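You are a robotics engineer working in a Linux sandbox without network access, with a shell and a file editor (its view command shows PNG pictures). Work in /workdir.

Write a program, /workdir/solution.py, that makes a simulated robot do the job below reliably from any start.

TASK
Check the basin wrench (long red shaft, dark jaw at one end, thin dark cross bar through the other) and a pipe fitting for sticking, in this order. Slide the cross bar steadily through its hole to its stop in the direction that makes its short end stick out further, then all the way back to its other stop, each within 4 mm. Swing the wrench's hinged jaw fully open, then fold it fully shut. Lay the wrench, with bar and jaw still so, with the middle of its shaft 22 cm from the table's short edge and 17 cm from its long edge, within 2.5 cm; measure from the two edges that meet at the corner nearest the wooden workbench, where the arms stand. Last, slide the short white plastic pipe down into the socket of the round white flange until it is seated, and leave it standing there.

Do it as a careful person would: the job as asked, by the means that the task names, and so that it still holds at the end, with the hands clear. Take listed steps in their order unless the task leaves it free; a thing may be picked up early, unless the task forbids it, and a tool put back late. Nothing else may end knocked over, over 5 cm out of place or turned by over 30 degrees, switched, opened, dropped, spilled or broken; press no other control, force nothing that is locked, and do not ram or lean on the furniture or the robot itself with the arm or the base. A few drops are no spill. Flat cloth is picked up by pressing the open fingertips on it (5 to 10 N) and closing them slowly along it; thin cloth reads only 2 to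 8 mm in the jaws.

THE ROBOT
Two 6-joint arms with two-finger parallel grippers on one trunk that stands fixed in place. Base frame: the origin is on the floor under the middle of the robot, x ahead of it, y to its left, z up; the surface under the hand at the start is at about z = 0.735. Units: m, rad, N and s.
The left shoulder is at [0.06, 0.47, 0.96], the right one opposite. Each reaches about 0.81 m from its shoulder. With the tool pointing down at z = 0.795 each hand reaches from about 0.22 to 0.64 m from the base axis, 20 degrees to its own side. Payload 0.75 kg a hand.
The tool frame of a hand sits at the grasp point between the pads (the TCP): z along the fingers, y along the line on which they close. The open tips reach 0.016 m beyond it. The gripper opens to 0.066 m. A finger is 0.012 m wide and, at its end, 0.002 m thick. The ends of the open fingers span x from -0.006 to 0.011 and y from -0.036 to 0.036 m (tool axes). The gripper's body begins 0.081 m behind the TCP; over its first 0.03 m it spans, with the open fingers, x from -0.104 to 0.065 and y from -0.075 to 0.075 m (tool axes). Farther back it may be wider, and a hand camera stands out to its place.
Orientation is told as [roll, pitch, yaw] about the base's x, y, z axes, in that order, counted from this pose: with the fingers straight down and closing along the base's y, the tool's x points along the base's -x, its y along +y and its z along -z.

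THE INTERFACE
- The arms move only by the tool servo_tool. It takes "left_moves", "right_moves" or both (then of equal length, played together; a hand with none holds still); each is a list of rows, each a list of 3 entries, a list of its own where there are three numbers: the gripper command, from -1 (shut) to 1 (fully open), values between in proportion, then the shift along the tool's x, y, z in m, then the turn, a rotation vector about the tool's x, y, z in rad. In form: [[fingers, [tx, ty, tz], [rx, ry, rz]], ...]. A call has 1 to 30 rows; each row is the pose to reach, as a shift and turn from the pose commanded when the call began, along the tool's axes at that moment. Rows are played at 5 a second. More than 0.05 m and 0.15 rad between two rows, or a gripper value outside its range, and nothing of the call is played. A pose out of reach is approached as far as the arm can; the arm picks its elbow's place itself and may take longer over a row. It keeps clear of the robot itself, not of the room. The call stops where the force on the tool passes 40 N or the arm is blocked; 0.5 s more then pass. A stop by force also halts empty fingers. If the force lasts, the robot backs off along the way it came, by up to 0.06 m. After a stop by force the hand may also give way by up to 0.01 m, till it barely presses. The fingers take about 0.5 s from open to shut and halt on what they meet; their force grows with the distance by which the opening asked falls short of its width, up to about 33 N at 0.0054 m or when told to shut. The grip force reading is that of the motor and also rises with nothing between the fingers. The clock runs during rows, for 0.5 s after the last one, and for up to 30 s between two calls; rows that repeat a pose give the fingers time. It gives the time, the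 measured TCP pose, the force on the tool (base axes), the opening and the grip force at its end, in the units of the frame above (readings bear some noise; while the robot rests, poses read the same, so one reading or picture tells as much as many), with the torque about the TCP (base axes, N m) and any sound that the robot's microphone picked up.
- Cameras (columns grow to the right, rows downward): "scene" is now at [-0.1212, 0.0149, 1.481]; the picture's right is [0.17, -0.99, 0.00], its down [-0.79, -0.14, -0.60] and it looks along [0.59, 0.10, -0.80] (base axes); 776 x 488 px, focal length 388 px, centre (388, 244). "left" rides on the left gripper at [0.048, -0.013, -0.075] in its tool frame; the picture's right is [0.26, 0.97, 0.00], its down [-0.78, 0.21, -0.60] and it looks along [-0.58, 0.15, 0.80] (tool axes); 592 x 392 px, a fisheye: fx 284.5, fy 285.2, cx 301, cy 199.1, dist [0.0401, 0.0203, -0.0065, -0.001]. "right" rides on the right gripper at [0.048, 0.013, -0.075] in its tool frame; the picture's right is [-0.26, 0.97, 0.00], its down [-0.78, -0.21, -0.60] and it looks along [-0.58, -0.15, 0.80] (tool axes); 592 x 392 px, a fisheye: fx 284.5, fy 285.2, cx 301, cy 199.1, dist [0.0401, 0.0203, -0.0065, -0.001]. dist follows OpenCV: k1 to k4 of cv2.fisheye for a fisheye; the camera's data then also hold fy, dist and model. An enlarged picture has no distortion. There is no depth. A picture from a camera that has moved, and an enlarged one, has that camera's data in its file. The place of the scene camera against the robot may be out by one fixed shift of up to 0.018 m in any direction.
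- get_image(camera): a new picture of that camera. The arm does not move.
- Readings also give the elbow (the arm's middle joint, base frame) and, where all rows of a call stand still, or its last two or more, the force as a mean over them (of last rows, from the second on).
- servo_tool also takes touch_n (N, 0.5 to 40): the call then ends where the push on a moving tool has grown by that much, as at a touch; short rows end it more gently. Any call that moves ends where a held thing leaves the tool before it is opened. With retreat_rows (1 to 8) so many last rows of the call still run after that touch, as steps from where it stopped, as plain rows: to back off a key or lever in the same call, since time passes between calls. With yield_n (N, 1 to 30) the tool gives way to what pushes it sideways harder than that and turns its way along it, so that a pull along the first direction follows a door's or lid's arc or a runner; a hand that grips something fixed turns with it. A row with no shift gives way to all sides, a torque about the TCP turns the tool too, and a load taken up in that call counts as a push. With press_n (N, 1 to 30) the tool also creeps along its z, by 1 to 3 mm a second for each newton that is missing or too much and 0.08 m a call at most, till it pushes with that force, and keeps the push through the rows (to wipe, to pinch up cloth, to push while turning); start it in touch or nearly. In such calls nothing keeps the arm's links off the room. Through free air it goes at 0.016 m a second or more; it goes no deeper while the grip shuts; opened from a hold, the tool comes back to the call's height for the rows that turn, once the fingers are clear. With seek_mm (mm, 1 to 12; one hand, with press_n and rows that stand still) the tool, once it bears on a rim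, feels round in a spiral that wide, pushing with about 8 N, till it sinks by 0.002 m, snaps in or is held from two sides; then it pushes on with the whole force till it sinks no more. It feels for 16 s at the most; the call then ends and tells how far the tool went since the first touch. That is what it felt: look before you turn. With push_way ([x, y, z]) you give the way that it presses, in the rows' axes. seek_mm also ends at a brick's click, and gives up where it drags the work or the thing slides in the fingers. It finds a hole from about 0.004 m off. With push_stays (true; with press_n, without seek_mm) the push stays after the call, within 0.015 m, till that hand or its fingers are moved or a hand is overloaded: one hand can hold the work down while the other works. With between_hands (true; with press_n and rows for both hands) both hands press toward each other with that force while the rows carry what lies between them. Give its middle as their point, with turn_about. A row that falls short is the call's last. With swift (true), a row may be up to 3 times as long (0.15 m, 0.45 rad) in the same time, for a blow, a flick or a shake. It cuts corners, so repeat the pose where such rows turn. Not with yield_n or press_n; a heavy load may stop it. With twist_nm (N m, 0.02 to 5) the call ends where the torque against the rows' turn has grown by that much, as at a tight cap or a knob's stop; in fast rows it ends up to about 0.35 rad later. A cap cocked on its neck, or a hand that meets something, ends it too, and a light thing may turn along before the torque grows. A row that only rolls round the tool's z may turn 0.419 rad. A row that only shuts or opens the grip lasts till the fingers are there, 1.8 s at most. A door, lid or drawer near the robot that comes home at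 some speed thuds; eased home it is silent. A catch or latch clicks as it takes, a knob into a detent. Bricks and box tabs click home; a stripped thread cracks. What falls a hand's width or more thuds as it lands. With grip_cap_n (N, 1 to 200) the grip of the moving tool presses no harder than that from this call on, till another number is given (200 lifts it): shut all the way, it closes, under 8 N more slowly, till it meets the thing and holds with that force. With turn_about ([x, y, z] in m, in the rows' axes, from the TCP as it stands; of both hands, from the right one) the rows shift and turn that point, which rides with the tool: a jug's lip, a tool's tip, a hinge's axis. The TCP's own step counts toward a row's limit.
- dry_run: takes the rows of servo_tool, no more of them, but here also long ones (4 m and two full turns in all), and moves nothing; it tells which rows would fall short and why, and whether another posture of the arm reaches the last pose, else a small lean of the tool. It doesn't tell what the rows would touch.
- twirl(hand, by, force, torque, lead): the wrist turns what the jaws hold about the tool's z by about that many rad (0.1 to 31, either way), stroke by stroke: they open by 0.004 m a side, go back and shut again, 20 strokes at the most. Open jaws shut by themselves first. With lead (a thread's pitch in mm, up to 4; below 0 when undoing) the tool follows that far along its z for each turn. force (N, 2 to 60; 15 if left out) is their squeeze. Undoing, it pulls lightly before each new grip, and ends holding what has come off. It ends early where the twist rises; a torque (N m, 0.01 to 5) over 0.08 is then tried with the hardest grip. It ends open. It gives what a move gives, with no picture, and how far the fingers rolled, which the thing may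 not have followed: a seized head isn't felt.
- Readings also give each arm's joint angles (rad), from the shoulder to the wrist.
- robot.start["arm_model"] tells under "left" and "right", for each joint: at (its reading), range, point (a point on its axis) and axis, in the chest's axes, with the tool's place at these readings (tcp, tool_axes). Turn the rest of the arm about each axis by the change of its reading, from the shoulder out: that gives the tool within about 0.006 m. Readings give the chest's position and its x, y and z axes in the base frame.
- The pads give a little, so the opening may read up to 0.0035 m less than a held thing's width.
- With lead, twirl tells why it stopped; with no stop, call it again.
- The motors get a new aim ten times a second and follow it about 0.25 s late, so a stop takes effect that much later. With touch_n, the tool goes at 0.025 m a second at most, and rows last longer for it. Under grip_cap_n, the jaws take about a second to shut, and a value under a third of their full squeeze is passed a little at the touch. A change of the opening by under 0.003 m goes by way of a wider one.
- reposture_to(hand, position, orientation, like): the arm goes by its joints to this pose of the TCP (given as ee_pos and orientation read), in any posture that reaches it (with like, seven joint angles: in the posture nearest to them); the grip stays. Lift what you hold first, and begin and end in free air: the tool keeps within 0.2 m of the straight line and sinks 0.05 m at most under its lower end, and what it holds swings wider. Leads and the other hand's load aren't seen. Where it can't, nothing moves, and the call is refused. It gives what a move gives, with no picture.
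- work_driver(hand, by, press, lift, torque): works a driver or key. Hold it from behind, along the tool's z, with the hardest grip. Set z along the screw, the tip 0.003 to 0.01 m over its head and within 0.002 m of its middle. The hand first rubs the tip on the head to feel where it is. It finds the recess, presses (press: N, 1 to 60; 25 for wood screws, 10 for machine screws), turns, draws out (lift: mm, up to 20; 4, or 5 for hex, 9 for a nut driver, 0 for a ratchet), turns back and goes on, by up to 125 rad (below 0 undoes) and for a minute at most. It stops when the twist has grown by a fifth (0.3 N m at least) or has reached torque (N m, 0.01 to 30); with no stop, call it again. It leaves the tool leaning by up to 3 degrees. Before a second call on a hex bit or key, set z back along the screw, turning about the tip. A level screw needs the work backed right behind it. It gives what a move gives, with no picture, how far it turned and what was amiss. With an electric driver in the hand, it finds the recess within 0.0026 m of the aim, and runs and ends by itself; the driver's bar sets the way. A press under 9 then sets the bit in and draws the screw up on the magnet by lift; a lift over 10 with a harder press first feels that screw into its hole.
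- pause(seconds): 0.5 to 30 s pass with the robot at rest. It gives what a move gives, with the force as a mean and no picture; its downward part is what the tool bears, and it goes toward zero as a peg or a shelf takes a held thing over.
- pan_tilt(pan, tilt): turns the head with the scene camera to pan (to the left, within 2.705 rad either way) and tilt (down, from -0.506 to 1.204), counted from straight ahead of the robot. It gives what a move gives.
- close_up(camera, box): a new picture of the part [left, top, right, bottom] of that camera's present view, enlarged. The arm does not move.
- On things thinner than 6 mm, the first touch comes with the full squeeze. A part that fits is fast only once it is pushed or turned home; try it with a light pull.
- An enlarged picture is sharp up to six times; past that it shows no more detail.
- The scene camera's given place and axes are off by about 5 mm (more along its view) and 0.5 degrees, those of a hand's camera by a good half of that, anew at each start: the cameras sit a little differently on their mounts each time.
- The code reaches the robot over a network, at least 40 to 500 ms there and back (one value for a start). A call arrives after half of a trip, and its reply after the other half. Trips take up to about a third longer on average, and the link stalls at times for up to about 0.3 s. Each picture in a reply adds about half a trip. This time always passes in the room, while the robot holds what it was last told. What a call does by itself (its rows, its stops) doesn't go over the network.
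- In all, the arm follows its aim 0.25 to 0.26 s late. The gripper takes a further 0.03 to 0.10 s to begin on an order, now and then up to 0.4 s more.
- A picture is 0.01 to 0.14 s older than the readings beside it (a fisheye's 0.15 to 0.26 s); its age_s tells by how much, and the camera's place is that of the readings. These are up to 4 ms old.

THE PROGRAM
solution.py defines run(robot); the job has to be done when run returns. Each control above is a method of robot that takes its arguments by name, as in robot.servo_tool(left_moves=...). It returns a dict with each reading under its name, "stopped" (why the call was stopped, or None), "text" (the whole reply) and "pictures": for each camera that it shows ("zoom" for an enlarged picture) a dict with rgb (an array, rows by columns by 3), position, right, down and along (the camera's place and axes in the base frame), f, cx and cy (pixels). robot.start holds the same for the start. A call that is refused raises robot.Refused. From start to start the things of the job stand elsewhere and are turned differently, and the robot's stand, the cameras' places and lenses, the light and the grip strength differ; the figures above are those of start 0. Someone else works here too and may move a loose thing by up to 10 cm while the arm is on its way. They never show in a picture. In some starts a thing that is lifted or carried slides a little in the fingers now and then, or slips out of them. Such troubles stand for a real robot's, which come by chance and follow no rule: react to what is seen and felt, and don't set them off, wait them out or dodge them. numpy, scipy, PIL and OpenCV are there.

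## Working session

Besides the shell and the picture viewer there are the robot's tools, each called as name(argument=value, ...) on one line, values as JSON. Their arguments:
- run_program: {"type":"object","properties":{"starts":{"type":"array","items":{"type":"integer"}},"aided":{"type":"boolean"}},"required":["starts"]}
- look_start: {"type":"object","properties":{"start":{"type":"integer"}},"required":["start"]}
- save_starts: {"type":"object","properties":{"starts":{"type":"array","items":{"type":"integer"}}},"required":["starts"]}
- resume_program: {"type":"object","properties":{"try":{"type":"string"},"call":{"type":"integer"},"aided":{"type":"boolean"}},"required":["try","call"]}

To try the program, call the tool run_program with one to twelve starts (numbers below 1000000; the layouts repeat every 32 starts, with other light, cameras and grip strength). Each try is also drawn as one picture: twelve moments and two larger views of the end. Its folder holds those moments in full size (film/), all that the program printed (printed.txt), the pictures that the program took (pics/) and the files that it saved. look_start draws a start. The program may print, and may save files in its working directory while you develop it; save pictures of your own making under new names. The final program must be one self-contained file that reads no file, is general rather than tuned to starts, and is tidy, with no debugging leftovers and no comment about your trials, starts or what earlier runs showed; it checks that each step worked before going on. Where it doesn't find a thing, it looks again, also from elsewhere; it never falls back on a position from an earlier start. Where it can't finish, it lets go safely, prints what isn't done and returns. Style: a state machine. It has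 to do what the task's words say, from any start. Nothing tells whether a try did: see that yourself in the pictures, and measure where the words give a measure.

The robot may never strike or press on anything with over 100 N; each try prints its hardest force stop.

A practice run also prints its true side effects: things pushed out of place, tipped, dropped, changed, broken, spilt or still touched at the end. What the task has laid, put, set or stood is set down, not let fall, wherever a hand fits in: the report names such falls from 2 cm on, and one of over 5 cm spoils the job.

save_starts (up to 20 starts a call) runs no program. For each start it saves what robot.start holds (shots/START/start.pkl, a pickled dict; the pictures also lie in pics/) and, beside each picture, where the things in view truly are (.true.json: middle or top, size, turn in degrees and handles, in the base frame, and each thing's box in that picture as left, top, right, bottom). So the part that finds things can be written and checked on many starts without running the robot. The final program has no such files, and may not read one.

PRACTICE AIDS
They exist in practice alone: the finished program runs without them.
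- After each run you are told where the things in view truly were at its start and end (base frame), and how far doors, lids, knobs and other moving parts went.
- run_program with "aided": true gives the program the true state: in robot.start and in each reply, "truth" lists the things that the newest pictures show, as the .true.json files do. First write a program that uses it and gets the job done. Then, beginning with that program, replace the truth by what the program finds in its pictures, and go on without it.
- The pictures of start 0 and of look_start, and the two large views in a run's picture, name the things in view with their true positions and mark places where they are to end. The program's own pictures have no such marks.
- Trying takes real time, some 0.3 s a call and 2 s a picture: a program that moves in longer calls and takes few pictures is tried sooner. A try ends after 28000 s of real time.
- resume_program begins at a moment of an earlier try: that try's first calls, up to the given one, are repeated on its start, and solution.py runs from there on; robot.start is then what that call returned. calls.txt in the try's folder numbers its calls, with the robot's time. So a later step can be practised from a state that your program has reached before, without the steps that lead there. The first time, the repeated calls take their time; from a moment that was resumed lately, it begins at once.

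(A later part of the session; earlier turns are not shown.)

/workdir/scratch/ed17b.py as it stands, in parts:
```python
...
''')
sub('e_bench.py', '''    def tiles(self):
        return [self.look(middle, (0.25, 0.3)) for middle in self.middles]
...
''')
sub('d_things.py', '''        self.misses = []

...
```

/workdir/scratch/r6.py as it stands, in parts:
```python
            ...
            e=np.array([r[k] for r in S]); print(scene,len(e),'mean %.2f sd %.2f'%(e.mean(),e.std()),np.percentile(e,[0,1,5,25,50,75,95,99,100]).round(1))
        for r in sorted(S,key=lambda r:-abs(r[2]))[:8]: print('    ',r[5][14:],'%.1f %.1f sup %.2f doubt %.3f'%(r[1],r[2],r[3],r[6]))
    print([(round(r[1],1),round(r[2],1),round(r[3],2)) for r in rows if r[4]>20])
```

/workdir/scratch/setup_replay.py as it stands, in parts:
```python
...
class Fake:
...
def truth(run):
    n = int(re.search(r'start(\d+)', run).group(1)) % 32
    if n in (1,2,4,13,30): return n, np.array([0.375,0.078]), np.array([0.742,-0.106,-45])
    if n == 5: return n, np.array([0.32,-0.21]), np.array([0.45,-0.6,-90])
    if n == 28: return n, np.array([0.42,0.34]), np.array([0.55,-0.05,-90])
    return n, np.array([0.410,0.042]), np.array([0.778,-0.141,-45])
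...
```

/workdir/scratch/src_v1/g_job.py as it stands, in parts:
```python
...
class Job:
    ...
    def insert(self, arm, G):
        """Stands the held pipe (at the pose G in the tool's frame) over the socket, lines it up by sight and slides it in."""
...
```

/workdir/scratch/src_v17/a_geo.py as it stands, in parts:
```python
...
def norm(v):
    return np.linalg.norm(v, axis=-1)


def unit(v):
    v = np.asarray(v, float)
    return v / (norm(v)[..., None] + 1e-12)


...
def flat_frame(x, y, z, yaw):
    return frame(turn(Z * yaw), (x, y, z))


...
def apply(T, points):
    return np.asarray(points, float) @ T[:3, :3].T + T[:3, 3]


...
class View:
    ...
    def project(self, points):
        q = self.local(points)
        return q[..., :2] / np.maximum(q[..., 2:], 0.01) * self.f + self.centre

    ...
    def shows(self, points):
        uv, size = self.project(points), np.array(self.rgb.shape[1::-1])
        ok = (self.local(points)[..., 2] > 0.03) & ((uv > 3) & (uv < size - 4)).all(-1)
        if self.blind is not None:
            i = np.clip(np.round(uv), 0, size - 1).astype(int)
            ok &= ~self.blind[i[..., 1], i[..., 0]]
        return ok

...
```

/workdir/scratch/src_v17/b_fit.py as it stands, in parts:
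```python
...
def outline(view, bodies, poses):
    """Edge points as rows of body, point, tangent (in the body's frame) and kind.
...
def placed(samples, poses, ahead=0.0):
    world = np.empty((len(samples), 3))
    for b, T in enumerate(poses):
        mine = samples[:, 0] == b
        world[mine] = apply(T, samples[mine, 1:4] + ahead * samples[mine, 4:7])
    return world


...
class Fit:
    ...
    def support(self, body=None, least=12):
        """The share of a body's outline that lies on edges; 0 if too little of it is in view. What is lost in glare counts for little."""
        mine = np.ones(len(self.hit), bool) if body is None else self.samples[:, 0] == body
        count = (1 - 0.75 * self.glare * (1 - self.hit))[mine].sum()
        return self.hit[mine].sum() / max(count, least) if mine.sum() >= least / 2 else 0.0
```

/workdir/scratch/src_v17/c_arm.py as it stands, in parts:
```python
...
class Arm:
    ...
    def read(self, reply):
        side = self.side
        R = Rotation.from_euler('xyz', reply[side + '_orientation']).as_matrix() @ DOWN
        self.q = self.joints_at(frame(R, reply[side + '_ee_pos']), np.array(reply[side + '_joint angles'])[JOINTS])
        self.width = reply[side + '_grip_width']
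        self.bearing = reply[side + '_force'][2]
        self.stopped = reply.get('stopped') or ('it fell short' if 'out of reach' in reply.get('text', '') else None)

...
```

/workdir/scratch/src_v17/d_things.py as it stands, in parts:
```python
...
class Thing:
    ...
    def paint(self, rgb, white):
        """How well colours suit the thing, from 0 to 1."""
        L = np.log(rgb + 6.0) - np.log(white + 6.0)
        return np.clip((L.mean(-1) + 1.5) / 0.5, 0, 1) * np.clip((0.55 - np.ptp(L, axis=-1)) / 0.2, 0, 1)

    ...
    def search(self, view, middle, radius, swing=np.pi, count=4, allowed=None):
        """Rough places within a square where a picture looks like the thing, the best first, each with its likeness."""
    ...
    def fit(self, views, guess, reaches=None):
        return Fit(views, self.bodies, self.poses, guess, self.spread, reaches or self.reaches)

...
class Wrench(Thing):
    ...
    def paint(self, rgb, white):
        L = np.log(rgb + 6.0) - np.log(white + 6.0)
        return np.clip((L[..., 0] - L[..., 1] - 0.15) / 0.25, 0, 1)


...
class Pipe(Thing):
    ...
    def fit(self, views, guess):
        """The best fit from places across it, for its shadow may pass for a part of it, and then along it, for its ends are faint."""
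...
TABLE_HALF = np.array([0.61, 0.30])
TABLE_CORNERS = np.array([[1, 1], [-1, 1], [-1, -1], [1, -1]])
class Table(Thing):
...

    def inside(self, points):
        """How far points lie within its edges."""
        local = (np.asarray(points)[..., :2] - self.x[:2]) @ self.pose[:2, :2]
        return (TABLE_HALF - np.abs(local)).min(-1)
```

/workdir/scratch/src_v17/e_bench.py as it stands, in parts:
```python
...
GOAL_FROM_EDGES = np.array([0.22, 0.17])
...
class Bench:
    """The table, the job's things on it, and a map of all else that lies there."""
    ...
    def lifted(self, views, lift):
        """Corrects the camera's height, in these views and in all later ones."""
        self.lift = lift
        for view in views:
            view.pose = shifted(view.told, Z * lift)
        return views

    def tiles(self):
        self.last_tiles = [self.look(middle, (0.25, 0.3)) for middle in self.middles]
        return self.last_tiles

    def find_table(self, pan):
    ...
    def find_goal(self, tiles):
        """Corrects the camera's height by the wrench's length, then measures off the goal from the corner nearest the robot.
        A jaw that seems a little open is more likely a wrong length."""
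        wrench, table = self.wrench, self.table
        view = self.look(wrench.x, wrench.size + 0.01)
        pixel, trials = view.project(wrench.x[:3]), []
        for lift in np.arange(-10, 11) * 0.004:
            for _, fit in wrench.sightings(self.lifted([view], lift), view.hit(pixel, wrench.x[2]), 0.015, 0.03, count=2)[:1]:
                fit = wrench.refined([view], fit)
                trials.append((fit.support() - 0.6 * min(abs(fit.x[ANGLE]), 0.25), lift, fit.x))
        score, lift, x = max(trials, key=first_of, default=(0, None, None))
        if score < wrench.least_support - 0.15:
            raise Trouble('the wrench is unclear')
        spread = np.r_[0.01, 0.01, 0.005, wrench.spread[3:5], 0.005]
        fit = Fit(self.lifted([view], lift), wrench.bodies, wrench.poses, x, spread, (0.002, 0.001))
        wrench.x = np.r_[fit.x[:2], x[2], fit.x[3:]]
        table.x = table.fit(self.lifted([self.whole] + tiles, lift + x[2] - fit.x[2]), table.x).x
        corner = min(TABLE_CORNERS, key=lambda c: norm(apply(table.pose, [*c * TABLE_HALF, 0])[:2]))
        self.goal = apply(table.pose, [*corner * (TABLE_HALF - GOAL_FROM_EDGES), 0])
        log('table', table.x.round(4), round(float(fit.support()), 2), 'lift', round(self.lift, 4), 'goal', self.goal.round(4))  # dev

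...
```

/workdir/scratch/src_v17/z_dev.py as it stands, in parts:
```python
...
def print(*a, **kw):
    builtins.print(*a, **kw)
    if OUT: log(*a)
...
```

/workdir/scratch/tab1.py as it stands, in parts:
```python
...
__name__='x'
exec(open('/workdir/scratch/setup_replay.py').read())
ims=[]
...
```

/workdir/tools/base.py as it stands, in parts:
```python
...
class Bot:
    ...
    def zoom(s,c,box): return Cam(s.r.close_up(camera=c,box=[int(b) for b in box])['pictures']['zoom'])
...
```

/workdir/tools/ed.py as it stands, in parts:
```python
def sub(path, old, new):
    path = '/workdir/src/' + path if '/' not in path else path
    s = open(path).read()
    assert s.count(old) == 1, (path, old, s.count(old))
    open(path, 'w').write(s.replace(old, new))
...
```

View /workdir/scratch/tab1b.png

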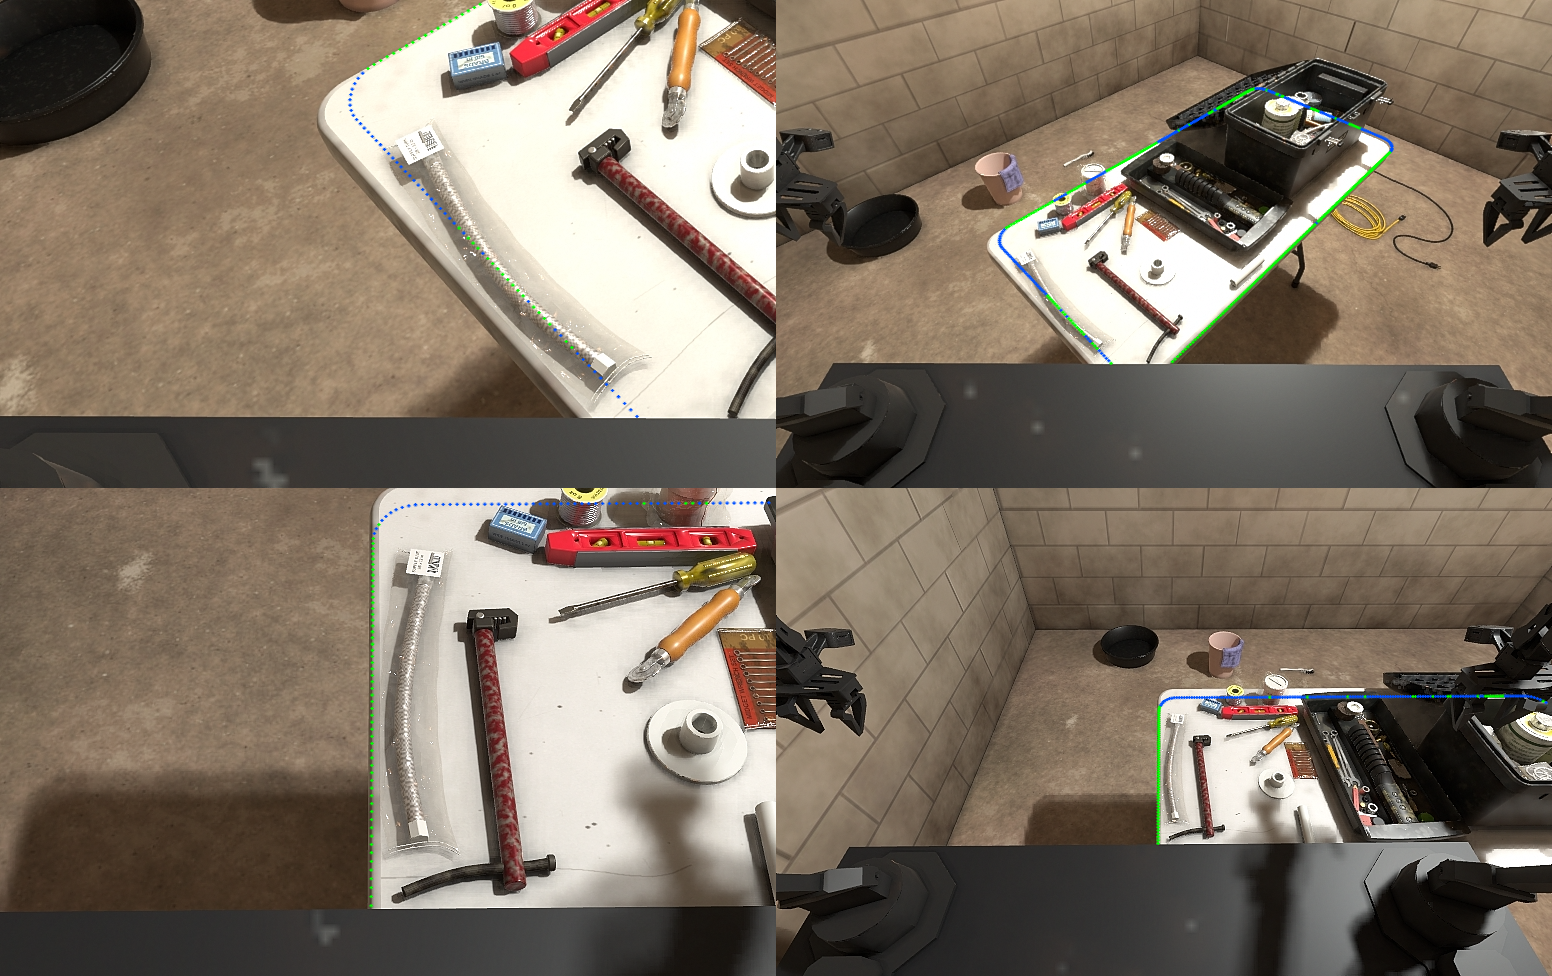

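```bash
cd /workdir; cp -r src scratch/src_v17b 2>/dev/null; python3 - <<'EOF'
import sys
sys.path.insert(0,'tools')
from ed import *
sub('d_things.py', '''    def inside(self, points):
        """How far points lie within its edges."""''', '''    def against_floor(self, views, x):
        """How many points of its outline have the table just inside them and the floor just outside."""
        count = 0
        for view in views:
            samples, poses = outline(view, self.bodies, self.poses(x)), self.poses(x)
            points = placed(samples, poses)
            across = unit(np.cross(placed(samples, poses, 0.001) - points, Z))
            across *= 0.008 * np.sign((across * (points - x[:3])).sum(1))[:, None]
            sides = np.array([points - across, points + across])
            c, r = np.moveaxis(view.project(sides[:, view.shows(sides).all(0)]).round().astype(int), -1, 0)
            inner, outer = self.paint(cv2.blur(view.rgb, (3, 3))[r, c], views[0].white)
            count += (inner * (1 - outer)).sum()
        return count

    def settle(self, views):
        """Corrects its place by fits from all round it, for things that lie along an edge pass for that edge."""
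        shifts = itertools.product(np.arange(-2, 3) * 0.025, repeat=2)
        fits = [self.fit(views, np.r_[apply(self.pose, [*shift, 0]), self.x[3]], self.reaches[1:]) for shift in shifts]
        self.all = fits  # dev
        self.x = max(fits, key=lambda fit: fit.support() * self.against_floor(views, fit.x)).x

    def inside(self, points):
        """How far points lie within its edges."""''')
sub('e_bench.py', "table.x = table.fit(self.lifted([self.whole] + tiles, lift + x[2] - fit.x[2]), table.x).x", "table.settle(self.lifted([self.whole] + tiles, lift + x[2] - fit.x[2]))")
EOF
cat > scratch/tab2.py <<'EOF'
import sys, time
__name__='x'
exec(open('/workdir/scratch/setup_replay.py').read())
cv2.setNumThreads(1)
for run in sys.argv[1:]:
    try:
        b = Bench(Fake(run)); t0=time.time(); b.find_table(0.0); tiles=b.tiles(); t1=time.time()
        views = b.lifted([b.whole]+tiles, 0.008)
        old = b.table.fit(views, b.table.x)
        b.table.settle(views); t2=time.time()
        n, g, t = truth(run)
        rows = sorted(((f.support()*b.table.against_floor(views, f.x), f.support(), b.table.against_floor(views, f.x), f.x) for f in b.table.all), key=first_of, reverse=True)
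        rival = next((r for r in rows if norm(r[3][:2]-rows[0][3][:2])>0.012), (0,0,0,0))
        def goal(x):
            T = flat_frame(*x); c = min(TABLE_CORNERS, key=lambda c: norm(apply(T, [*c * TABLE_HALF, 0])[:2]))
            return ((apply(T, [*c * (TABLE_HALF - GOAL_FROM_EDGES), 0])[:2]-g)*1000).round()
        print(run[5:], n, 'old', goal(old.x), round(old.support(),2), 'new', goal(b.table.x), 'best %.2f %d rival %.2f %d'%(*rows[0][1:3], *rival[1:3]), '%.1f %.1f'%(t1-t0,t2-t1), 'DIFF' if norm(goal(old.x)-goal(b.table.x))>4 else '', flush=True)
    except Exception as e: print(run, 'ERR', repr(e))
EOF
export OMP_NUM_THREADS=1 OPENBLAS_NUM_THREADS=1
time (python3 scratch/tab2.py runs/102_start584 runs/102_start581 runs/102_start585 & python3 scratch/tab2.py runs/101_start572 runs/102_start577 runs/102_start578; wait)
```

```text
102_start584 8 old [ 32. -27.] 0.62 new [ 8. -3.] best 0.78 461 rival 0.62 349 0.4 0.8 DIFF
101_start572 28 old [-4. -3.] 0.74 new [-4. -3.] best 0.74 150 rival 0.61 59 0.4 0.8 
102_start581 5 old [-6.  5.] 0.73 new [-6.  5.] best 0.73 177 rival 0.58 142 0.5 0.6 
102_start577 1 old [16.  3.] 0.76 new [16.  3.] best 0.76 359 rival 0.63 278 0.4 0.8 
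102_start585 9 old [8. 7.] 0.76 new [8. 7.] best 0.76 438 rival 0.60 303 0.4 0.8 
102_start578 2 old [12.  8.] 0.74 new [12.  8.] best 0.74 394 rival 0.61 273 0.4 0.8 
real	0m4.656s
user	0m8.467s
sys	0m0.297s
```

```bash
cd /workdir; export OMP_NUM_THREADS=1 OPENBLAS_NUM_THREADS=1
sed -i 's/tiles, 0.008)/tiles, float(os.environ.get("LIFT",0.008)))/' scratch/tab2.py
python3 - <<'EOF'
import glob,re,os
runs=[r for r in sorted(glob.glob('/workdir/runs/*_start*')) if int(os.path.basename(r)[:3])>=60 and len(glob.glob(r+'/pics/*zoom.png'))>30 and 'pan_tilt' in ''.join(open(r+'/calls.txt').readlines()[:6])]
seen={}
for r in runs: seen.setdefault(int(re.search(r'start(\d+)',r).group(1)), r[9:])
odd=[r for n,r in seen.items() if n%32 in (5,28)]
rest=[r for n,r in seen.items() if n%32 not in (5,28)][-70:]
open('/workdir/scratch/odd.txt','w').write(' '.join(odd)); open('/workdir/scratch/rest.txt','w').write(' '.join(rest)); print(len(seen),len(odd))
EOF
time (timeout 110 python3 scratch/tab2.py $(cat scratch/rest.txt) > scratch/t_rest.txt & (for l in 0.025 -0.015 0.008; do LIFT=$l timeout 36 python3 scratch/tab2.py $(cat scratch/odd.txt) > scratch/t_odd$l.txt; done); wait)
wc -l scratch/t_rest.txt; grep -h "DIFF\|ERR" scratch/t_rest.txt; awk '{print}' scratch/t_rest.txt | sed 's/.*new//' | awk -F'[][]' '{print $2}' | awk '{d=sqrt($1*$1+$2*$2); if(d>m)m=d; s+=d; if (d>18) print "big",$0} END{print "max",m,"mean",s/NR}'; cat scratch/t_odd0.025.txt; grep -h "DIFF\|ERR" scratch/t_odd-0.015.txt scratch/t_odd0.008.txt
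```

```text
162 13
70 scratch/t_rest.txt
093_start542 30 old [  2. -13.] 0.51 new [ 8. -4.] best 0.63 414 rival 0.48 345 0.4 0.8 DIFF
093_start552 8 old [ -1. -20.] 0.48 new [  4. -11.] best 0.65 466 rival 0.51 316 0.4 0.8 DIFF
101_start573 29 old [-14. -12.] 0.52 new [-10.  -3.] best 0.68 454 rival 0.56 332 0.4 0.8 DIFF
102_start584 8 old [ 32. -27.] 0.62 new [ 8. -3.] best 0.78 461 rival 0.62 349 0.4 0.8 DIFF
big 18. -3.
big 15. 17.
big 16.  9.
big 18. -8.
max 22.6716 mean 9.78959
072_start444 28 old [17. -4.] 0.61 new [17. 22.] best 0.67 114 rival 0.33 163 0.5 0.8 DIFF
073_start453 5 old [-15. -10.] 0.33 new [ 21. -10.] best 0.73 162 rival 0.40 76 0.4 0.6 DIFF
076_start124 28 old [20. 17.] 0.63 new [20. 17.] best 0.63 121 rival 0.39 125 0.6 0.8 
076_start357 5 old [26. -8.] 0.73 new [26. -8.] best 0.73 154 rival 0.40 68 0.4 0.6 
085_start476 28 old [ 9. 14.] 0.71 new [ 9. 14.] best 0.72 148 rival 0.31 163 0.4 0.7 
086_start485 5 old [-21.   5.] 0.39 new [16.  5.] best 0.69 143 rival 0.39 103 0.4 0.6 DIFF
087_start508 28 old [ 10. -18.] 0.61 new [11.  9.] best 0.66 108 rival 0.35 158 0.4 0.9 DIFF
088_start517 5 old [ 42. -14.] 0.74 new [ 42. -14.] best 0.74 105 rival 0.45 61 0.4 0.6 
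092_start220 28 old [13. -5.] 0.6 new [13. 23.] best 0.68 113 rival 0.37 141 0.4 0.7 DIFF
092_start540 28 old [ 7. 10.] 0.67 new [ 7. 10.] best 0.67 103 rival 0.34 106 0.4 0.8 
093_start549 5 old [25. -8.] 0.66 new [25. -8.] best 0.66 143 rival 0.33 81 0.4 0.6 
101_start572 28 old [  4. -24.] 0.61 new [4. 9.] best 0.67 122 rival 0.61 75 0.4 0.8 DIFF
102_start581 5 old [-68.   4.] 0.44 new [13.  5.] best 0.74 182 rival 0.43 112 0.4 0.6 DIFF
real	1m33.478s
user	2m17.258s
sys	0m2.075s
```

```bash
cd /workdir; python3 - <<'EOF'
import sys
sys.path.insert(0,'tools')
from ed import *
sub('d_things.py', '''        count = 0
        for view in views:
            samples, poses = outline(view, self.bodies, self.poses(x)), self.poses(x)
''', '''        count, poses = 0, self.poses(x)
        for view in views:
            samples = outline(view, self.bodies, poses)
''')
EOF
python3 scratch/tab2.py runs/102_start584 && tools/build.sh final && python3 tools/unused.py; cp solution.py scratch/final_v18.py; rm -rf scratch/src_v18; cp -r src scratch/src_v18; diff scratch/final_v17.py solution.py
```

```text
102_start584 8 old [ 32. -27.] 0.62 new [ 8. -3.] best 0.78 461 rival 0.62 349 0.4 0.9 DIFF
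unused {}
undefined ['trouble']
local unused merit {'view'}
local unused adopt {'views'}
local unused merit {'view'}
local unused on_table {'yaws'}
195     L = np.log(cv2.GaussianBlur(rgb.astype(np.float32), (0, 0), 1.0) + 6)
480         """How far the hand keeps from the robot's stand and the arm's own foot."""
613             pixels = np.sign(pixels) * softness * np.sqrt(np.log1p((pixels / softness) ** 2))
657     keep = np.flatnonzero(ok)[::max(1, int(ok.sum()) // 80)]
658     return a[keep], b[keep]
726         L = np.log(rgb + 6.0) - np.log(white + 6.0)
901         L = np.log(rgb + 6.0) - np.log(white + 6.0)
966         dimness = np.log(view.white + 6).mean() / BRIGHT_SLOPE - np.median(light.max(1))
1022         L = np.log(rgb + 6.0) - np.log(white + 6.0)
1072     """The logarithm of a view's colours against its white, laid on the map, and which cells it shows."""
1074     return (np.log(rgb + 6.0) - np.log(view.white + 6.0)).astype(np.float32), shown
1240         """How far discs (x, y, the height of their bottom, radius) keep from the clutter."""
1252         """How far points must keep over the table to pass the tall things; it falls off steeply beside them."""
1630             marks = [(thing, thing.x) for thing in (self.wrench, self.flange) if bench.confirm(thing)]
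1637             self.line_up(arm, views, [thing for thing, x in marks if bench.confirm(thing) and norm((thing.x - x)[:2]) < 0.003])
1863         """Tells, and keeps in mind, whether the scene camera shows the pipe seated."""
longest line 144
1024a1025,1044
>     def against_floor(self, views, x):
>         """How many points of its outline have the table just inside them and the floor just outside."""
>         count, poses = 0, self.poses(x)
>         for view in views:
>             samples = outline(view, self.bodies, poses)
>             points = placed(samples, poses)
>             across = unit(np.cross(placed(samples, poses, 0.001) - points, Z))
>             across *= 0.008 * np.sign((across * (points - x[:3])).sum(1))[:, None]
>             sides = np.array([points - across, points + across])
>             c, r = np.moveaxis(view.project(sides[:, view.shows(sides).all(0)]).round().astype(int), -1, 0)
>             inner, outer = self.paint(cv2.blur(view.rgb, (3, 3))[r, c], views[0].white)
>             count += (inner * (1 - outer)).sum()
>         return count
> 
>     def settle(self, views):
>         """Corrects its place by fits from all round it, for things that lie along an edge pass for that edge."""
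>         shifts = itertools.product(np.arange(-2, 3) * 0.025, repeat=2)
>         fits = [self.fit(views, np.r_[apply(self.pose, [*shift, 0]), self.x[3]], self.reaches[1:]) for shift in shifts]
>         self.x = max(fits, key=lambda fit: fit.support() * self.against_floor(views, fit.x)).x
> 
1120c1140
<         table.x = table.fit(self.lifted([self.whole] + tiles, lift + x[2] - fit.x[2]), table.x).x
---
>         table.settle(self.lifted([self.whole] + tiles, lift + x[2] - fit.x[2]))
```

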